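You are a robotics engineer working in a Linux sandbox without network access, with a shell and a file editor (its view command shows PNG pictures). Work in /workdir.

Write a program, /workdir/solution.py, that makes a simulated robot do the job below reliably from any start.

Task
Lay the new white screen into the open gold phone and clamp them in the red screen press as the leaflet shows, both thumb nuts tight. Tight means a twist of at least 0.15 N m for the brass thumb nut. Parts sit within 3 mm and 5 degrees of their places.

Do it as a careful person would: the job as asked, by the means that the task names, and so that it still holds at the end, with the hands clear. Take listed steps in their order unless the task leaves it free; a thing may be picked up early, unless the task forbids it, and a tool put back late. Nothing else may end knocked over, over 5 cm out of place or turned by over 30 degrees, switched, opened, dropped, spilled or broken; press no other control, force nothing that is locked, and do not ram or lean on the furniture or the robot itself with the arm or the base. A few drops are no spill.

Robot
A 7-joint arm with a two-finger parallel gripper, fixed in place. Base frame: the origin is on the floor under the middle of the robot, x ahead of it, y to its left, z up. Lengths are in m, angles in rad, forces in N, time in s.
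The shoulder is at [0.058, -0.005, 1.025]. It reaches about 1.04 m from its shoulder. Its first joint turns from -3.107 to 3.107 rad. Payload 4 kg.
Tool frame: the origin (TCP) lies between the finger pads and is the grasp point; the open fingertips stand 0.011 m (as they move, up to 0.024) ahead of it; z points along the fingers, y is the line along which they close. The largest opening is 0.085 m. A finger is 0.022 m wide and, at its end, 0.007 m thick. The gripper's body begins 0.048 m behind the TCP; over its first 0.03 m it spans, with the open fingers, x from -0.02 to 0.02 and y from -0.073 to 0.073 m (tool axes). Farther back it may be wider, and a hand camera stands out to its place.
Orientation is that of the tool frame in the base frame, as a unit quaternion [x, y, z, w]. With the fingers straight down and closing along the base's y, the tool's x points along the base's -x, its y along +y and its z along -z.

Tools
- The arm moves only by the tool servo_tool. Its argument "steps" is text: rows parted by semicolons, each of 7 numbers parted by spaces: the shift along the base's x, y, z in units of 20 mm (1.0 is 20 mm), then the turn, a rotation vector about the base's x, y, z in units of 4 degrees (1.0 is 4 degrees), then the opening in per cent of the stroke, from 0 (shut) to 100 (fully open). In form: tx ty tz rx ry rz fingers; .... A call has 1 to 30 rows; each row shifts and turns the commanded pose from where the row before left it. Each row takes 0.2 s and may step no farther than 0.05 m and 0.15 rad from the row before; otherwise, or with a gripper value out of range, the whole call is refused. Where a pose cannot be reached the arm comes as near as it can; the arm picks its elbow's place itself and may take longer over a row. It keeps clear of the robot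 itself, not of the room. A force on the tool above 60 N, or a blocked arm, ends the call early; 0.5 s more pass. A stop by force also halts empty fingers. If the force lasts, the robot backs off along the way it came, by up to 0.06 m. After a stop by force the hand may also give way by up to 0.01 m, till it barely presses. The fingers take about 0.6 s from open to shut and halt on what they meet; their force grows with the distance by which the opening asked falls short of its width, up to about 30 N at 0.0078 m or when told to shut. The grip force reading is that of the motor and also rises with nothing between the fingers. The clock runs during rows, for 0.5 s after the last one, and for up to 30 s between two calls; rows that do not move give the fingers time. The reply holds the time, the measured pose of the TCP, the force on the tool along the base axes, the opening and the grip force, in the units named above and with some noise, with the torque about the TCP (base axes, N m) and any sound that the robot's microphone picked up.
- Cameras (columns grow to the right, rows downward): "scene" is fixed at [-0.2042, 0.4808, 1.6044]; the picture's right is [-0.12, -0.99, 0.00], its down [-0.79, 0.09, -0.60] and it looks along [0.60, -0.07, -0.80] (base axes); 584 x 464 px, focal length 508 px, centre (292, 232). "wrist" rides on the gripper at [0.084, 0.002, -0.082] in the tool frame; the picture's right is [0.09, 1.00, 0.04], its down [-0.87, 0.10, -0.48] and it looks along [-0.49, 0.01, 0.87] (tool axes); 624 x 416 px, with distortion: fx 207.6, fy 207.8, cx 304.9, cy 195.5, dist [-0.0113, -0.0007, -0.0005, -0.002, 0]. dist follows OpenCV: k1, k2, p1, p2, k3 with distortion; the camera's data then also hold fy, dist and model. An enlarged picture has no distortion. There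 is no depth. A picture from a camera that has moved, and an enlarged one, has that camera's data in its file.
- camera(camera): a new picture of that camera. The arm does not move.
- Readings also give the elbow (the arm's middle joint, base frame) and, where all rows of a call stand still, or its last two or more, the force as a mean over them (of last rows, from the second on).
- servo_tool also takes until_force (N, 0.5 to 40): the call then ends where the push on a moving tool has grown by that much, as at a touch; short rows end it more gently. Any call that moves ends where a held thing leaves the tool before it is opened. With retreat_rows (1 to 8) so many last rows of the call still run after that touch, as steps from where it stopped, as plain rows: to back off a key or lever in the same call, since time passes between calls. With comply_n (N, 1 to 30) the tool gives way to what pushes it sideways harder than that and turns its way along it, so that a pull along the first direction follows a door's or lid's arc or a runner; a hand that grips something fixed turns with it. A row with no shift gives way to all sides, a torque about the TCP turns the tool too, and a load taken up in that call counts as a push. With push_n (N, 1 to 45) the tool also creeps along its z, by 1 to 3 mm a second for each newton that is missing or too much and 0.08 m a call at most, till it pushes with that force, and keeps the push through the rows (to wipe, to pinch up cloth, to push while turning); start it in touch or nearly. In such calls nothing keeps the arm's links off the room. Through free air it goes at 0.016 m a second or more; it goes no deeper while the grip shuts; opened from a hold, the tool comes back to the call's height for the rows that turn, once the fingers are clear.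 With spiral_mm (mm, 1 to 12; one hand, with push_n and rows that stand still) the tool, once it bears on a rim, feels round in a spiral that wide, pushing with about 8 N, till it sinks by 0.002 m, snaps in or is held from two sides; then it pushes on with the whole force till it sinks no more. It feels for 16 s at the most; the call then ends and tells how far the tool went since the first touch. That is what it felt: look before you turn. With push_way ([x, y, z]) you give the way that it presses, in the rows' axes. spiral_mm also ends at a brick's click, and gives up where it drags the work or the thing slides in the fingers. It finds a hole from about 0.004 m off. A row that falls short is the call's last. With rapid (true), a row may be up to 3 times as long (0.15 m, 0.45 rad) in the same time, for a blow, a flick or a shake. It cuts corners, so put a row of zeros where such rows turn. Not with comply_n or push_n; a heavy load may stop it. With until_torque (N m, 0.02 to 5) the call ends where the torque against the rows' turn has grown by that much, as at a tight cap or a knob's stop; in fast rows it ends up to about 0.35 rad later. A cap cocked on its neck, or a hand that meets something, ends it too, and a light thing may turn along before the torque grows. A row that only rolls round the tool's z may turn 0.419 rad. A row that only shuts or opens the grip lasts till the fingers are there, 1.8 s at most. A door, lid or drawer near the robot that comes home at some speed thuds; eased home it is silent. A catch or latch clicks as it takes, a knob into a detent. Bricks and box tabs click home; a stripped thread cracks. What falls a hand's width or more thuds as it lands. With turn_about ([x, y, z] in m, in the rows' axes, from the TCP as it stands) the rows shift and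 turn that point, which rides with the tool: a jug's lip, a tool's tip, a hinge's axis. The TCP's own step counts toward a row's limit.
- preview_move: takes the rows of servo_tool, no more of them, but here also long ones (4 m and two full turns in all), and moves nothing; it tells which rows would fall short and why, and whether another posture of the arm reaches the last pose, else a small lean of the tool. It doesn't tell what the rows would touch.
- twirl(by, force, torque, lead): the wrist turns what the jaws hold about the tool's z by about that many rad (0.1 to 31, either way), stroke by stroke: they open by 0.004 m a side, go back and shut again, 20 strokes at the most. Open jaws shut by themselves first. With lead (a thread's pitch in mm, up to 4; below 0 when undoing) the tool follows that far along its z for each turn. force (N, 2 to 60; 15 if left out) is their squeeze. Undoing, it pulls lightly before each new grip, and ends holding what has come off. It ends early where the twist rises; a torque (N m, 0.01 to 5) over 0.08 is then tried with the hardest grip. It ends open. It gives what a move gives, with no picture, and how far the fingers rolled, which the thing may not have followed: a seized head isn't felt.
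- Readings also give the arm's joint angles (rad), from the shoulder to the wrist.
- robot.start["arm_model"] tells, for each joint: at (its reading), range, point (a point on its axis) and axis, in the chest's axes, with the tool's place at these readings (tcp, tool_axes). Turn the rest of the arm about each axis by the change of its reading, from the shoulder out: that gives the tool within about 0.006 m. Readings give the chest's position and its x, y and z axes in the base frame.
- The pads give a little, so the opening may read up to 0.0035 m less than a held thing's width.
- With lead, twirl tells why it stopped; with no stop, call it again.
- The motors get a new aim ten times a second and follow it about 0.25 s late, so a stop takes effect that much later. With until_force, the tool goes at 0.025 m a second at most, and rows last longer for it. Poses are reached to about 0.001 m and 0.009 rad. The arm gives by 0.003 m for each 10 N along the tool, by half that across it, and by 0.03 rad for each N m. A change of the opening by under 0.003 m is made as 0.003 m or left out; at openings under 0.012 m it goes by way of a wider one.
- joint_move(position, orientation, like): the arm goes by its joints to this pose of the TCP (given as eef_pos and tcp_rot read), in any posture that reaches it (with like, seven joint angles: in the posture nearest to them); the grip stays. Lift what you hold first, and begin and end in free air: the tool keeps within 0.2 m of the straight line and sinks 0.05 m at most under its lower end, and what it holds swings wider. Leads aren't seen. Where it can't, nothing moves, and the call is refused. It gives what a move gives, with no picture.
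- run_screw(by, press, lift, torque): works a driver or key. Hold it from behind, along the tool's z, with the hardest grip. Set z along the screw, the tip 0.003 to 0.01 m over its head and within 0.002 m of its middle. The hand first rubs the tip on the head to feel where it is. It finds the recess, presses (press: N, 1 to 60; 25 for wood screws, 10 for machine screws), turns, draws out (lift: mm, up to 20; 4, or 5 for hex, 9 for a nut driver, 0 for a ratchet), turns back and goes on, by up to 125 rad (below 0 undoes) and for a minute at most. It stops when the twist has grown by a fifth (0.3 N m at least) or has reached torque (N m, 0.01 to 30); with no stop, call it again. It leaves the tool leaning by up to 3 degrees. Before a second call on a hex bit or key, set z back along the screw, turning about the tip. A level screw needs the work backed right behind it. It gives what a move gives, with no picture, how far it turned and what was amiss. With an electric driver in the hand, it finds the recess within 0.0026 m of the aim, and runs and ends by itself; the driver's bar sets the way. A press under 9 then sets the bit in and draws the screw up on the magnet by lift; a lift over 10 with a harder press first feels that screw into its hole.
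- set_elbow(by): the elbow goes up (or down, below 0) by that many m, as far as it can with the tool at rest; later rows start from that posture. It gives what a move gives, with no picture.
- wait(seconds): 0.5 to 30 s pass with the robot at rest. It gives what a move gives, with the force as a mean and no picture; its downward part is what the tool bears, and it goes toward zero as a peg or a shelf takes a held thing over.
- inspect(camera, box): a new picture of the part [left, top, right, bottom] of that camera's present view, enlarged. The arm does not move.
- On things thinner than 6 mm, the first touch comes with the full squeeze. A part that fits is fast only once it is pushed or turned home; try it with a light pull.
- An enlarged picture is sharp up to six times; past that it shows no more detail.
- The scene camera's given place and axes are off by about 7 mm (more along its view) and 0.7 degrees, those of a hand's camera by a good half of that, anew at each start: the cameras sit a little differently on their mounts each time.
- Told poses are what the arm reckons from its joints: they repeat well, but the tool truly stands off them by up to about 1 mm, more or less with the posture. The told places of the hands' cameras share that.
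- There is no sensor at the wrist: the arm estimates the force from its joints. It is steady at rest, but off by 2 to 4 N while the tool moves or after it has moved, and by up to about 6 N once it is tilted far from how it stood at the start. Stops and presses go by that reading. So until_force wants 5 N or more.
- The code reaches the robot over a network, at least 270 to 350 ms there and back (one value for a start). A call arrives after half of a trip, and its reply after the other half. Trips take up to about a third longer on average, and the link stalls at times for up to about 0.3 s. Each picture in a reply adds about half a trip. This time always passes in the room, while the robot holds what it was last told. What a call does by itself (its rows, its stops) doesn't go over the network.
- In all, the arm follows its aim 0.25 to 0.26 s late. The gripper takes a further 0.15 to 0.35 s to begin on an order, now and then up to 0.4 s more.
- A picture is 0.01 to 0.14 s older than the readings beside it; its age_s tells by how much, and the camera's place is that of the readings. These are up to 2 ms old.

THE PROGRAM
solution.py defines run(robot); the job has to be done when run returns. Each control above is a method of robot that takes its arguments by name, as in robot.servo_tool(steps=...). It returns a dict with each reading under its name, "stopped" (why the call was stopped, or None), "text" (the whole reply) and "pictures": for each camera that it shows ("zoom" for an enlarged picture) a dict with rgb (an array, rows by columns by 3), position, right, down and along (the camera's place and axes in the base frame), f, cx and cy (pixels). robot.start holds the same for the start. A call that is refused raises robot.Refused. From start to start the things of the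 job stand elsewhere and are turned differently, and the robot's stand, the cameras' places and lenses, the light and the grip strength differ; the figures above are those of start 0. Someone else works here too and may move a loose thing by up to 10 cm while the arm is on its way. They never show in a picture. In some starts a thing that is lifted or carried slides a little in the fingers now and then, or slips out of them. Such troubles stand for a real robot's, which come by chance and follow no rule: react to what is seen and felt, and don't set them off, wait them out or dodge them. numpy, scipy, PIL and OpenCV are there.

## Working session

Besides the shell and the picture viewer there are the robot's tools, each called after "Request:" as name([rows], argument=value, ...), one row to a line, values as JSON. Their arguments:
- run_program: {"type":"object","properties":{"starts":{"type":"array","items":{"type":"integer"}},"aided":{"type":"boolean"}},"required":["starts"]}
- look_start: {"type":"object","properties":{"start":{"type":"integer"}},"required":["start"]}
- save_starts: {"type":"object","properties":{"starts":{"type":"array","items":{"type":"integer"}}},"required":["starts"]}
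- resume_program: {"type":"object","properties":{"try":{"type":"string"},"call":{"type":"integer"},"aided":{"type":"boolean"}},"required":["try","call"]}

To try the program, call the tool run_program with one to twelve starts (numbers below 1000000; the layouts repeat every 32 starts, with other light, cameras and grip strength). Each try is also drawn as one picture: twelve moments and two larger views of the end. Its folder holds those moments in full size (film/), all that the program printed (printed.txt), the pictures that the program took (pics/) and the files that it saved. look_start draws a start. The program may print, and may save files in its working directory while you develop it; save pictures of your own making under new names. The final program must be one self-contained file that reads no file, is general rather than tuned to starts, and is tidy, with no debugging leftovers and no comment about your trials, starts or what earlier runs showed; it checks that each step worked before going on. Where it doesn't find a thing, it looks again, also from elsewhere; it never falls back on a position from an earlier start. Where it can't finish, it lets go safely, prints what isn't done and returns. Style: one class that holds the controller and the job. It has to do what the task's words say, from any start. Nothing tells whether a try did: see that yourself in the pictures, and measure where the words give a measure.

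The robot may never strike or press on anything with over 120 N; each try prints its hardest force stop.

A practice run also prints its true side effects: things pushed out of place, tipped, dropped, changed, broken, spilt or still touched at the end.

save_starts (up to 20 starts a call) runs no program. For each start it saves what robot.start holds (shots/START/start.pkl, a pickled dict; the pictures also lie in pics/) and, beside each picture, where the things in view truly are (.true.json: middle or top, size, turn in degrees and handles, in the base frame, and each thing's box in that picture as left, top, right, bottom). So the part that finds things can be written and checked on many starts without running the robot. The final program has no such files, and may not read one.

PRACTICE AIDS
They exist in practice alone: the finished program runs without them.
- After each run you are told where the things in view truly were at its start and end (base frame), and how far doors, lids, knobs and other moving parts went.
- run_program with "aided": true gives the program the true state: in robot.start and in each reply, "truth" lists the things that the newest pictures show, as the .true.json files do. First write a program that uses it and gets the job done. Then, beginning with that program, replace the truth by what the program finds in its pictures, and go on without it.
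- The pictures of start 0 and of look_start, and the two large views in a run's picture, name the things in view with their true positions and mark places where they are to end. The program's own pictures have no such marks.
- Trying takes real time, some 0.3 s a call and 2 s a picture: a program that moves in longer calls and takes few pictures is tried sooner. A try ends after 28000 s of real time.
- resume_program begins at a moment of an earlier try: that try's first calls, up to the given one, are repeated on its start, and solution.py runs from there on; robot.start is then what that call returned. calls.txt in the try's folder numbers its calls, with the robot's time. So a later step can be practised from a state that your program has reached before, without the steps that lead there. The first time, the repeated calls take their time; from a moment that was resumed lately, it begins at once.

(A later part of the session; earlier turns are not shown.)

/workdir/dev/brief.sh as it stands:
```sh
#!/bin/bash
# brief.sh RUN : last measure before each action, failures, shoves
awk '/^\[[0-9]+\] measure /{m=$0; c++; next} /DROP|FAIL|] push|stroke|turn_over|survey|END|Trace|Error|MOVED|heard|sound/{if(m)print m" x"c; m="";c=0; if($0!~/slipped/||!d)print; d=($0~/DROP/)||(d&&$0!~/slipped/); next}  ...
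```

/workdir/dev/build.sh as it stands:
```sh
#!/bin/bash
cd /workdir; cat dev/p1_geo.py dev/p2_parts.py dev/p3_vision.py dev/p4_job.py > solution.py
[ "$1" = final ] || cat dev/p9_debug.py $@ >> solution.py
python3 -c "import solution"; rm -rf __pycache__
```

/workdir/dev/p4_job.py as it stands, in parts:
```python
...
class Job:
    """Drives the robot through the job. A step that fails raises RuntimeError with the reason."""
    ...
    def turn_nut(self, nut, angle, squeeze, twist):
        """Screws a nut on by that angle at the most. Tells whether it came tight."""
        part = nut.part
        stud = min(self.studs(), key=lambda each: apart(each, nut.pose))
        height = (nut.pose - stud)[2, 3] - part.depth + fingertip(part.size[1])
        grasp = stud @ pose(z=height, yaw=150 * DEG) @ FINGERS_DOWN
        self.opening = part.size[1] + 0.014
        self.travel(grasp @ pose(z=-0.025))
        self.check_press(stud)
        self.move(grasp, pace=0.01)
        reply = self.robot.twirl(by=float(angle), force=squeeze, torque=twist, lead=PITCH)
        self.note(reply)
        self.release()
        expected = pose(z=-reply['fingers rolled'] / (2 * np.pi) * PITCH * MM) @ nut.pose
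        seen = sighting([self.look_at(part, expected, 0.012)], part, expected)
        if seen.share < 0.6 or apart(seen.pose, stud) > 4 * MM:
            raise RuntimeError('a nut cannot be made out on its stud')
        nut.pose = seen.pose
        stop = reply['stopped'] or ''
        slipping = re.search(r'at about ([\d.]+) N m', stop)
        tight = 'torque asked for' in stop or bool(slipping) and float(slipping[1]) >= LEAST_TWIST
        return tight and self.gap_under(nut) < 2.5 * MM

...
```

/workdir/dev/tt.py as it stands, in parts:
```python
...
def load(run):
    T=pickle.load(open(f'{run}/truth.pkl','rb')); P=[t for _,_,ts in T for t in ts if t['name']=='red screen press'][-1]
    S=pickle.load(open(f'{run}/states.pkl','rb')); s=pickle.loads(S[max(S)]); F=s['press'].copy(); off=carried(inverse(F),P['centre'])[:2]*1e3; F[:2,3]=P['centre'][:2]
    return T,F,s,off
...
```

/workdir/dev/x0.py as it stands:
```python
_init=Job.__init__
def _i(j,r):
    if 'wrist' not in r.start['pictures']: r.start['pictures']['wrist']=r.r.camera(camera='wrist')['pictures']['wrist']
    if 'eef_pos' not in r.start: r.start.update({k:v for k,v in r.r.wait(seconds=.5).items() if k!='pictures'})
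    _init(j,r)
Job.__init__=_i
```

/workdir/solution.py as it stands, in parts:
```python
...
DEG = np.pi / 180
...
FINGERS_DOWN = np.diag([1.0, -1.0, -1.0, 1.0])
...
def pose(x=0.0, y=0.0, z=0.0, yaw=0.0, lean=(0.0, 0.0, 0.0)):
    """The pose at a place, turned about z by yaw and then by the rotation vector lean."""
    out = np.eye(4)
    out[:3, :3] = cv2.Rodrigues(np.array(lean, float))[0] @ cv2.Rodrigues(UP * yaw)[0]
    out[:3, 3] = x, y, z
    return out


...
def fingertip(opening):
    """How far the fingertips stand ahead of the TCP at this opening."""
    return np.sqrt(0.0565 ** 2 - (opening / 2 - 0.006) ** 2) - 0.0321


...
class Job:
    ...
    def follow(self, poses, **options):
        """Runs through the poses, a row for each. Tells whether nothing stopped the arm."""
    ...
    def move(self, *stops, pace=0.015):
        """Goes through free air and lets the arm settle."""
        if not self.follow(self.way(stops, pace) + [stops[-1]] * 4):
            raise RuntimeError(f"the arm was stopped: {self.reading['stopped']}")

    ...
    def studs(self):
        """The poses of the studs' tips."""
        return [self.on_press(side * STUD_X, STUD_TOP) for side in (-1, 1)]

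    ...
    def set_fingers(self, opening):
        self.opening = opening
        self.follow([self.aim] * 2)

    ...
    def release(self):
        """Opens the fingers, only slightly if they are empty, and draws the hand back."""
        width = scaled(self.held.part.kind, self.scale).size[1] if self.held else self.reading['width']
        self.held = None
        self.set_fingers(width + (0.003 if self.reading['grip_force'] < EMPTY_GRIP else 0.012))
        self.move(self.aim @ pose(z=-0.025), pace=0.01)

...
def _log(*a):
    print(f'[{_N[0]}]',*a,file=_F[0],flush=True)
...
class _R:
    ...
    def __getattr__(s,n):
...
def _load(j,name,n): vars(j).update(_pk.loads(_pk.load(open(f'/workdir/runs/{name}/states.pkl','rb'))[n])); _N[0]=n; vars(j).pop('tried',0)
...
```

Request:
resume_program(try="049_start122", call=182)

```text
start 122: the program ran to its end; ended at 617 s after 56 calls; force stops 0; side effects: none; picture: runs/050_start122/film.png
truly, at the start (base frame, m): green silicone mould middle [0.266, 0.479, 0.779], turned 45.0 degrees; open gold phone middle [0.534, 0.208, 0.777], turned -108.0 degrees; new white screen middle [0.151, 0.599, 0.775], turned 53.0 degrees; blue foam pad middle [0.484, 0.282, 0.778], turned 48.0 degrees; silver pressure plate middle [0.208, 0.538, 0.777], turned 58.0 degrees; yellow cross bar middle [0.332, 0.333, 0.778], turned -45.0 degrees; white washer middle [0.607, 0.197, 0.776], turned 159.0 degrees; white washer middle [0.638, 0.164, 0.776], turned 114.0 degrees; brass thumb nut middle [0.655, 0.079, 0.768], turned 173.0 degrees; brass thumb nut middle [0.7, 0.124, 0.768], turned -93.0 degrees
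truly, at the end (base frame, m): green silicone mould middle [0.393, 0.394, 0.786], turned 135.0 degrees; open gold phone middle [0.393, 0.394, 0.79], turned -45.0 degrees; blue foam pad middle [0.392, 0.394, 0.799], turned 135.0 degrees; silver pressure plate middle [0.392, 0.394, 0.806], turned 135.0 degrees; yellow cross bar middle [0.392, 0.393, 0.812], turned -45.0 degrees; white washer middle [0.607, 0.197, 0.776], turned 159.0 degrees; white washer middle [0.638, 0.164, 0.776], turned 114.0 degrees; brass thumb nut middle [0.655, 0.079, 0.768], turned 173.0 degrees; brass thumb nut middle [0.7, 0.124, 0.768], turned -93.0 degrees; red screen press middle [0.392, 0.394, 0.804], turned -45.0 degrees; long black board middle [0.372, 0.374, 0.768], turned -45.0 degrees; leaflet middle [0.481, 0.533, 0.894], turned -45.0 degrees; screen cloth middle [0.723, 0.341, 0.762], its own corners [[0.615, 0.339, 0.762], [0.723, 0.238, 0.762], [0.826, 0.342, 0.762], [0.719, 0.443, 0.762]], 100% lying open; white phone middle [0.257, 0.741, 0.765], turned 45.0 degrees; tester contact lid middle [0.565, 0.761, 0.834], turned to -0.0 degrees (shut 0.0, open 105.0); battery tester middle [0.554, 0.75, 0.8], turned -45.0 degrees
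truly, parts that move: UV lamp start key slides from 0 (shut) to 1 (open) mm: -0 at the start, -0 to -0 on the way, -0 at the end; UV lamp drawer slides from 0 (shut) to 161 (open) mm: 0 at the start, 0 to 0 on the way, 0 at the end; ultrasonic bath start key slides from 0 (shut) to 1 (open) mm: -0 at the start, -0 to -0 on the way, -0 at the end; ultrasonic bath lid turns from 0 (shut) to 105 (open) degrees: -0 at the start, -0 to -0 on the way, -0 at the end; warming plate switch turns from -14 (shut) to 14 (open) degrees: -14 at the start, -14 to -14 on the way, -14 at the end; tester contact lid turns from 0 (shut) to 105 (open) degrees: -0 at the start, -0 to -0 on the way, -0 at the end
Done: all parts are in the press and both nuts are tight.
```

```bash
cd /workdir; dev/brief.sh 050_start122; grep -n "twirl" runs/049_start116/dbg.txt | tail -6 | sed 's/j7.*,\( [^,]*\)\]/j7\1/' | cut -c1-220; grep -n "twirl" runs/049_start112/dbg.txt | tail -7 | sed 's/j7.*,\( [^,]*\)\]/j7\1/' | cut -c1-220
```

```text
[190] bar [0 -65 -1 -15 0 -179] q0.99 x4 [195] push [110 -65 -5 0 0 90] by [-37 -0 0] [199] bar [-27 -66 -5 -0 0 -179] q1.00 x2 [217] bar [0 -85 1 0 0 -179] q1.00 x2 [225] plate [-0 0 29 -0 -0 179] q1.00 x1 [236] bar [0 -0 35 0 -0 -180] q0.92 x1 [237] END 617 cpu 30
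320:      .285 twirl {'by': 3.141592653589793, 'force': 40.0, 'torque': 0.3, 'lead': 1.25} t845.7 p[387.9 470.9 858.9] F[0.4, -1.8, 0.7] M[0.06, -0.19, -0.15] w38.7 g0.1 j7 -1.972
328:      .292 twirl {'by': 3.141592653589793, 'force': 40.0, 'torque': 0.3, 'lead': 1.25} t873.4 p[514.2 367.  858.7] F[0.5, -1.7, 0.6] M[0.16, 0.25, -0.06] w38.7 g0.0 j7 -1.698
336:      .299 twirl {'by': 3.141592653589793, 'force': 40.0, 'torque': 0.3, 'lead': 1.25} t900.0 p[388.3 470.1 858.6] F[0.8, -1.6, 0.4] M[0.16, 0.02, -0.21] w39.6 g0.1 j7 0.646
344:      .306 twirl {'by': 3.141592653589793, 'force': 40.0, 'torque': 0.3, 'lead': 1.25} t923.1 p[514.1 367.5 859.5] F[1.6, -0.4, -0.7] M[0.04, 0.15, -0.01] w38.7 g0.1 j7 0.89
352:      .313 twirl {'by': 3.141592653589793, 'force': 40.0, 'torque': 0.3, 'lead': 1.25} t946.2 p[388.4 469.6 859.6] F[0.5, -0.9, 0.2] M[0.02, 0.14, -0.16] w39.6 g0.1 j7 0.641
360:      .320 twirl {'by': 3.141592653589793, 'force': 40.0, 'torque': 0.3, 'lead': 1.25} t969.6 p[514.  368.4 859.4] F[0.4, -1.7, -1.0] M[0.41, 0.13, -0.07] w39.6 g0.0 j7 0.834
351:      .316 twirl {'by': 3.141592653589793, 'force': 40.0, 'torque': 0.3, 'lead': 1.25} t1006.6 p[379.9 408.4 857.3] F[0.3, 0.5, 0.8] M[0.02, -0.37, -0.01] w38.9 g0.2 j7 -1.866
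359:      .323 twirl {'by': 3.141592653589793, 'force': 40.0, 'torque': 0.3, 'lead': 1.25} t1041.5 p[251.2 510.5 857.7] F[1.5, 0.2, 1.3] M[0.07, 0.06, 0.06] w41.2 g0.0 j7 -1.213
367:      .330 twirl {'by': 3.141592653589793, 'force': 40.0, 'torque': 0.3, 'lead': 1.25} t1076.8 p[379.9 409.5 857.4] F[-1.4, 0.7, -1.4] M[0.05, -0.45, -0.04] w42.0 g0.0 j7 -0.984
375:      .337 twirl {'by': 3.141592653589793, 'force': 40.0, 'torque': 0.3, 'lead': 1.25} t1104.5 p[252.1 510.1 857.1] F[1.6, 0.8, -1.4] M[-0.05, 0.2, -0.04] w42.0 g0.1 j7 -0.033
383:      .344 twirl {'by': 3.141592653589793, 'force': 40.0, 'torque': 0.3, 'lead': 1.25} t1130.7 p[379.2 409.  857.1] F[-0.2, -0.7, 1.1] M[0.13, -0.16, 0.13] w42.0 g0.0 j7 0.061
391:      .351 twirl {'by': 3.141592653589793, 'force': 40.0, 'torque': 0.3, 'lead': 1.25} t1159.3 p[252.  510.3 856.2] F[-0.8, 0.8, -0.9] M[-0.04, -0.24, -0.09] w41.2 g0.0 j7 -0.047
399:      .358 twirl {'by': 3.141592653589793, 'force': 40.0, 'torque': 0.3, 'lead': 1.25} t1182.6 p[379.5 408.9 857.3] F[0.3, -0.1, 0.3] M[0.09, -0.02, 0.1] w38.9 g0.1 j7 0.656
```

```bash
cd /workdir; cat > dev/x1.py <<'E'
def _x(j):
    _load(j,'049_start116',324); j.aim=j.tool
    nuts=j.laid[-2:]
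    def tr():
        o=j.robot.camera(camera='wrist')
        return [(np.round(np.array(t['centre'])*1e3,2).tolist(),t['yaw']) for t in o['truth'] if 'nut' in t['name']]
    orig=j.robot.__getattr__('twirl'); last={}
    def tw(**k):
        o=orig(**k); last.update(o); return o
    j.robot.twirl=tw
    _log('TR',tr())
    for i,by,f,t in [(1,3.14,15,.3),(0,3.14,15,.3),(0,-4.5,40,1.0),(0,6,15,.08),(0,6,15,.15),(0,6,15,.2),(0,6,40,.2),(0,6,40,.3),(0,6,15,.3),(0,3,40,.4),(0,3,40,.5)]:
        try: j.turn_nut(nuts[i],by,float(f),t)
        except RuntimeError as e: _log(e)
        _log('TR',i,by,f,t,last['fingers rolled'],last['strokes'],(last['stopped'] or '')[:70],tr())
Job.run=_x
E
sed -i 's/torque=twist, lead=PITCH)/torque=twist, lead=PITCH)/' dev/p4_job.py; dev/build.sh dev/x0.py dev/x1.py; sed -i 's/torque=twist, lead=PITCH)/torque=twist, lead=float(np.sign(angle))*PITCH)/' solution.py; python3 -c "
import json,glob; print(json.load(open(glob.glob('/workdir/shots/*/pics/*scene.true.json')[0]))[0:1] if isinstance(json.load(open(glob.glob('/workdir/shots/*/pics/*scene.true.json')[0])),list) else 'dict')"
```

```text
dict
```

Request:
resume_program(try="049_start116", call=324, aided=true)

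```text
start 116: the program ran to its end; ended at 1261 s after 93 calls; force stops 0; side effects: none; picture: runs/051_start116/film.png
truly, at the start (base frame, m): green silicone mould middle [0.31, 0.495, 0.785], turned 51.0 degrees; open gold phone middle [0.242, 0.555, 0.784], turned 31.0 degrees; new white screen middle [0.172, 0.607, 0.782], turned -149.0 degrees; blue foam pad middle [0.555, 0.297, 0.784], turned 51.0 degrees; silver pressure plate middle [0.627, 0.239, 0.783], turned -130.0 degrees; yellow cross bar middle [0.395, 0.35, 0.784], turned -39.0 degrees; white washer middle [0.695, 0.233, 0.783], turned -32.0 degrees; white washer middle [0.734, 0.204, 0.783], turned 160.0 degrees; brass thumb nut middle [0.698, 0.097, 0.775], turned 115.0 degrees; brass thumb nut middle [0.688, 0.295, 0.781], turned 129.0 degrees
truly, at the end (base frame, m): green silicone mould middle [0.451, 0.419, 0.792], turned -39.0 degrees; open gold phone middle [0.451, 0.42, 0.797], turned -39.0 degrees; new white screen middle [0.45, 0.419, 0.8], turned 142.0 degrees; blue foam pad middle [0.451, 0.419, 0.805], turned -39.0 degrees; silver pressure plate middle [0.452, 0.419, 0.812], turned 141.0 degrees; yellow cross bar middle [0.45, 0.419, 0.819], turned -39.0 degrees; white washer middle [0.388, 0.47, 0.825], turned -26.0 degrees; white washer middle [0.514, 0.368, 0.826], turned 166.0 degrees; brass thumb nut middle [0.514, 0.367, 0.835], turned 35.0 degrees; brass thumb nut middle [0.388, 0.47, 0.834], turned -111.0 degrees; red screen press middle [0.451, 0.419, 0.81], turned -39.0 degrees; long black board middle [0.432, 0.396, 0.774], turned -39.0 degrees; leaflet middle [0.525, 0.565, 0.901], turned -39.0 degrees; white phone middle [0.282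, 0.75, 0.772], turned 51.0 degrees; warming plate switch middle [0.413, 0.833, 0.803], turned to -14.0 degrees (shut -14.0, open 14.0); warming plate dial middle [0.369, 0.86, 0.802], turned to 26.7 degrees (shut 0.0, open 180.0)
truly, parts that move: UV lamp start key slides from 0 (shut) to 1 (open) mm: -0 at the start, -0 to -0 on the way, -0 at the end; warming plate dial turns from 0 (shut) to 180 (open) degrees: 26.7 at the start, 26.7 to 26.7 on the way, 26.7 at the end; warming plate switch turns from -14 (shut) to 14 (open) degrees: -14 at the start, -14 to -14 on the way, -14 at the end
```

```bash
cd /workdir; grep "TR\|FAIL\|Error" runs/051_start116/dbg.txt | cut -c1-220
```

```text
[325] TR [([514.0, 367.0, 835.0], 33.0), ([388.0, 470.0, 834.0], -98.0)]
[333] TR 1 3.14 15 0.3 0.192 2 the twist at the wrist rose to the torque asked for [([514.0, 367.0, 835.0], 32.0), ([388.0, 470.0, 834.0], -98.0)]
[341] TR 0 3.14 15 0.3 0.035 2 the twist at the wrist rose to the torque asked for [([514.0, 367.0, 835.0], 32.0), ([388.0, 470.0, 834.0], -100.0)]
[349] TR 0 -4.5 40 1.0 -4.503 3  [([514.0, 367.0, 835.0], 33.0), ([388.0, 470.0, 835.0], 158.0)]
[358] TR 0 6 15 0.08 1.641 3 the twist at the wrist rose to the torque asked for [([514.0, 367.0, 835.0], 33.0), ([388.0, 470.0, 835.0], 54.0)]
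[366] TR 0 6 15 0.15 0.227 2 the twist at the wrist rose to the torque asked for [([514.0, 367.0, 835.0], 33.0), ([388.0, 470.0, 835.0], 23.0)]
[374] TR 0 6 15 0.2 0.035 2 the twist at the wrist rose to the torque asked for [([514.0, 367.0, 835.0], 33.0), ([388.0, 470.0, 835.0], 17.0)]
[382] TR 0 6 40 0.2 0.035 2 the twist at the wrist rose to the torque asked for [([514.0, 367.0, 835.0], 33.0), ([388.0, 470.0, 835.0], 6.0)]
[390] TR 0 6 40 0.3 2.601 3 the twist at the wrist rose to the torque asked for [([514.0, 367.0, 835.0], 35.0), ([388.0, 470.0, 834.0], -110.0)]
[398] TR 0 6 15 0.3 0.367 2 the twist at the wrist rose to the torque asked for [([514.0, 367.0, 835.0], 35.0), ([388.0, 470.0, 834.0], -111.0)]
[406] TR 0 3 40 0.4 0.349 2 the twist at the wrist rose to the torque asked for [([514.0, 367.0, 835.0], 35.0), ([388.0, 470.0, 834.0], -111.0)]
[414] TR 0 3 40 0.5 0.349 2 the twist at the wrist rose to the torque asked for [([514.0, 367.0, 835.0], 35.0), ([388.0, 470.0, 834.0], -111.0)]
```

```bash
cd /workdir; cat > dev/x1.py <<'E'
def _x(j):
    _load(j,'049_start116',324); j.aim=j.tool
    nuts=j.laid[-2:]; nut=nuts[0]
    def tr():
        o=j.robot.camera(camera='wrist')
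        return [t['yaw'] for t in o['truth'] if 'nut' in t['name']]
    j.turn_nut(nut,-4.5,40.,1.0); _log('TR',tr())
    stud=j.studs()[0]; part=nut.part
    height = (nut.pose - stud)[2, 3] - part.depth + fingertip(part.size[1])
    g0=stud @ pose(z=height, yaw=150 * DEG) @ FINGERS_DOWN
    _log('TR j7',j.reading['joint angles'][6])
    for grip in (0,1):
        j.opening=part.size[1]+.014
        g=g0@pose(yaw=-80*DEG)
        j.move(g0); j.move(g)
        if grip: j.set_fingers(part.size[1]+.001); j.set_fingers(part.size[1]-.012)
        for k in range(14):
            rows=[g@pose(z=(k*20+a)/360*1.25e-3,yaw=(k*20+a)*DEG) for a in range(2,21,2)]
            j.follow(rows+[rows[-1]]*2)
            m=[j.reading['moment'][2]]+[j.robot.wait(seconds=.5)['moment'][2] for _ in range(3)]
            _log('TR',grip,k,m,round(float(np.mean(m)),3),j.reading['wrist_force'],j.reading['joint angles'][6],tr() if grip else '')
    j.release()
Job.run=_x
E
dev/build.sh dev/x0.py dev/x1.py; sed -i 's/torque=twist, lead=PITCH)/torque=twist, lead=float(np.sign(angle))*PITCH)/' solution.py
```

```text
(no output)
```

Request:
resume_program(try="049_start116", call=324, aided=true)

```text
start 116: the program ran to its end; ended at 1247 s after 145 calls; force stops 0; side effects: none; picture: runs/052_start116/film.png
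truly, at the start (base frame, m): green silicone mould middle [0.31, 0.495, 0.785], turned 51.0 degrees; open gold phone middle [0.242, 0.555, 0.784], turned 31.0 degrees; new white screen middle [0.172, 0.607, 0.782], turned -149.0 degrees; blue foam pad middle [0.555, 0.297, 0.784], turned 51.0 degrees; silver pressure plate middle [0.627, 0.239, 0.783], turned -130.0 degrees; yellow cross bar middle [0.395, 0.35, 0.784], turned -39.0 degrees; white washer middle [0.695, 0.233, 0.783], turned -32.0 degrees; white washer middle [0.734, 0.204, 0.783], turned 160.0 degrees; brass thumb nut middle [0.698, 0.097, 0.775], turned 115.0 degrees; brass thumb nut middle [0.688, 0.295, 0.781], turned 129.0 degrees
truly, at the end (base frame, m): green silicone mould middle [0.451, 0.419, 0.792], turned -39.0 degrees; open gold phone middle [0.45, 0.419, 0.797], turned -39.0 degrees; new white screen middle [0.45, 0.419, 0.8], turned 141.0 degrees; blue foam pad middle [0.451, 0.419, 0.805], turned -39.0 degrees; silver pressure plate middle [0.451, 0.419, 0.812], turned 141.0 degrees; yellow cross bar middle [0.45, 0.419, 0.819], turned -39.0 degrees; white washer middle [0.387, 0.471, 0.825], turned -25.0 degrees; white washer middle [0.513, 0.367, 0.825], turned 166.0 degrees; brass thumb nut middle [0.513, 0.367, 0.835], turned 34.0 degrees; brass thumb nut middle [0.388, 0.47, 0.834], turned -105.0 degrees; red screen press middle [0.451, 0.419, 0.81], turned -39.0 degrees; long black board middle [0.432, 0.396, 0.774], turned -39.0 degrees; leaflet middle [0.525, 0.565, 0.901], turned -39.0 degrees; white phone middle [0.282, 0.75, 0.772], turned 51.0 degrees; warming plate switch middle [0.413, 0.833, 0.803], turned to -14.0 degrees (shut -14.0, open 14.0); warming plate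 dial middle [0.369, 0.86, 0.802], turned to 26.7 degrees (shut 0.0, open 180.0)
truly, parts that move: warming plate switch turns from -14 (shut) to 14 (open) degrees: -14 at the start, -14 to -14 on the way, -14 at the end; warming plate dial turns from 0 (shut) to 180 (open) degrees: 26.7 at the start, 26.7 to 26.7 on the way, 26.7 at the end
```

```bash
cd /workdir; grep "TR\|FAIL\|Error" runs/052_start116/dbg.txt | cut -c1-220
```

```text
[332] TR [33.0, 165.0]
[332] TR j7 1.95
[338] TR 0 0 [-0.01, -0.04, -0.02, -0.01] -0.02 [1.1, -1.7, -0.5] 1.656 
[342] TR 0 1 [0.06, 0.04, 0.04, 0.05] 0.048 [-0.5, -1.9, 0.0] 1.351 
[346] TR 0 2 [-0.14, -0.14, -0.12, -0.14] -0.135 [0.6, -1.5, -0.7] 1.051 
[350] TR 0 3 [-0.06, -0.06, -0.05, -0.05] -0.055 [0.8, -1.5, -0.2] 0.752 
[354] TR 0 4 [-0.04, -0.03, -0.05, -0.01] -0.033 [0.4, -1.9, -0.6] 0.443 
[358] TR 0 5 [-0.09, -0.08, -0.09, -0.09] -0.087 [1.2, -1.5, -0.5] 0.147 
[362] TR 0 6 [0.06, 0.07, 0.07, 0.08] 0.07 [1.7, -2.2, -0.6] -0.152 
[366] TR 0 7 [-0.15, -0.17, -0.16, -0.14] -0.155 [0.4, -1.7, -0.7] -0.45 
[370] TR 0 8 [-0.02, -0.02, 0.0, 0.0] -0.01 [1.1, -1.3, -0.8] -0.752 
[374] TR 0 9 [-0.07, -0.06, -0.08, -0.05] -0.065 [1.2, -1.4, -1.2] -1.047 
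[378] TR 0 10 [0.03, 0.03, 0.02, 0.01] 0.022 [-0.2, -0.7, -1.4] -1.346 
[382] TR 0 11 [0.05, 0.07, 0.05, 0.05] 0.055 [2.0, -1.3, 0.0] -1.651 
[386] TR 0 12 [-0.02, -0.02, -0.01, -0.01] -0.015 [0.8, -2.2, -0.1] -1.95 
[390] TR 0 13 [0.16, 0.15, 0.14, 0.16] 0.152 [0.8, -1.5, -1.0] -2.253 
[399] TR 1 0 [-0.06, -0.08, -0.07, -0.06] -0.068 [-2.2, -1.3, -0.1] 1.653 [33.0, 149.0]
[404] TR 1 1 [-0.04, -0.04, -0.02, -0.04] -0.035 [-3.0, -0.6, -0.4] 1.349 [33.0, 129.0]
[409] TR 1 2 [0.05, 0.04, 0.04, 0.04] 0.043 [-1.0, 1.7, -3.0] 1.044 [33.0, 109.0]
[414] TR 1 3 [-0.09, -0.09, -0.08, -0.09] -0.087 [-0.3, 1.6, -2.7] 0.74 [33.0, 89.0]
[419] TR 1 4 [-0.03, -0.06, -0.05, 0.0] -0.035 [-0.4, 1.9, -2.9] 0.445 [33.0, 69.0]
[424] TR 1 5 [-0.16, -0.1, 0.0, -0.09] -0.087 [0.8, -0.6, -6.0] 0.143 [33.0, 49.0]
[429] TR 1 6 [0.2, 0.14, 0.06, 0.08] 0.12 [0.4, -0.9, -7.4] -0.155 [33.0, 29.0]
[434] TR 1 7 [0.13, 0.13, 0.16, 0.15] 0.143 [0.7, -0.9, -8.1] -0.452 [33.0, 9.0]
[439] TR 1 8 [-0.01, -0.1, -0.17, -0.25] -0.133 [1.8, -0.5, -10.5] -0.754 [33.0, -11.0]
[444] TR 1 9 [0.17, -0.02, -0.14, -0.02] -0.002 [3.5, -1.0, -10.7] -1.056 [33.0, -31.0]
[449] TR 1 10 [0.24, 0.15, 0.18, 0.1] 0.168 [4.1, -2.1, -10.1] -1.351 [33.0, -50.0]
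[454] TR 1 11 [0.23, 0.08, 0.0, 0.07] 0.095 [2.7, -1.5, -9.5] -1.656 [33.0, -70.0]
[459] TR 1 12 [0.27, 0.19, 0.07, 0.1] 0.158 [3.1, -0.6, -9.3] -1.95 [33.0, -90.0]
[464] TR 1 13 [0.4, 0.35, 0.27, 0.31] 0.333 [4.0, 0.4, -9.1] -2.243 [34.0, -106.0]
```

```bash
cd /workdir; dev/build.sh; awk 'length>120{print FILENAME": "FNR}' dev/p[1-4]_{geo,parts,vision,job}.py 2>/dev/null
```

```text
(no output)
```

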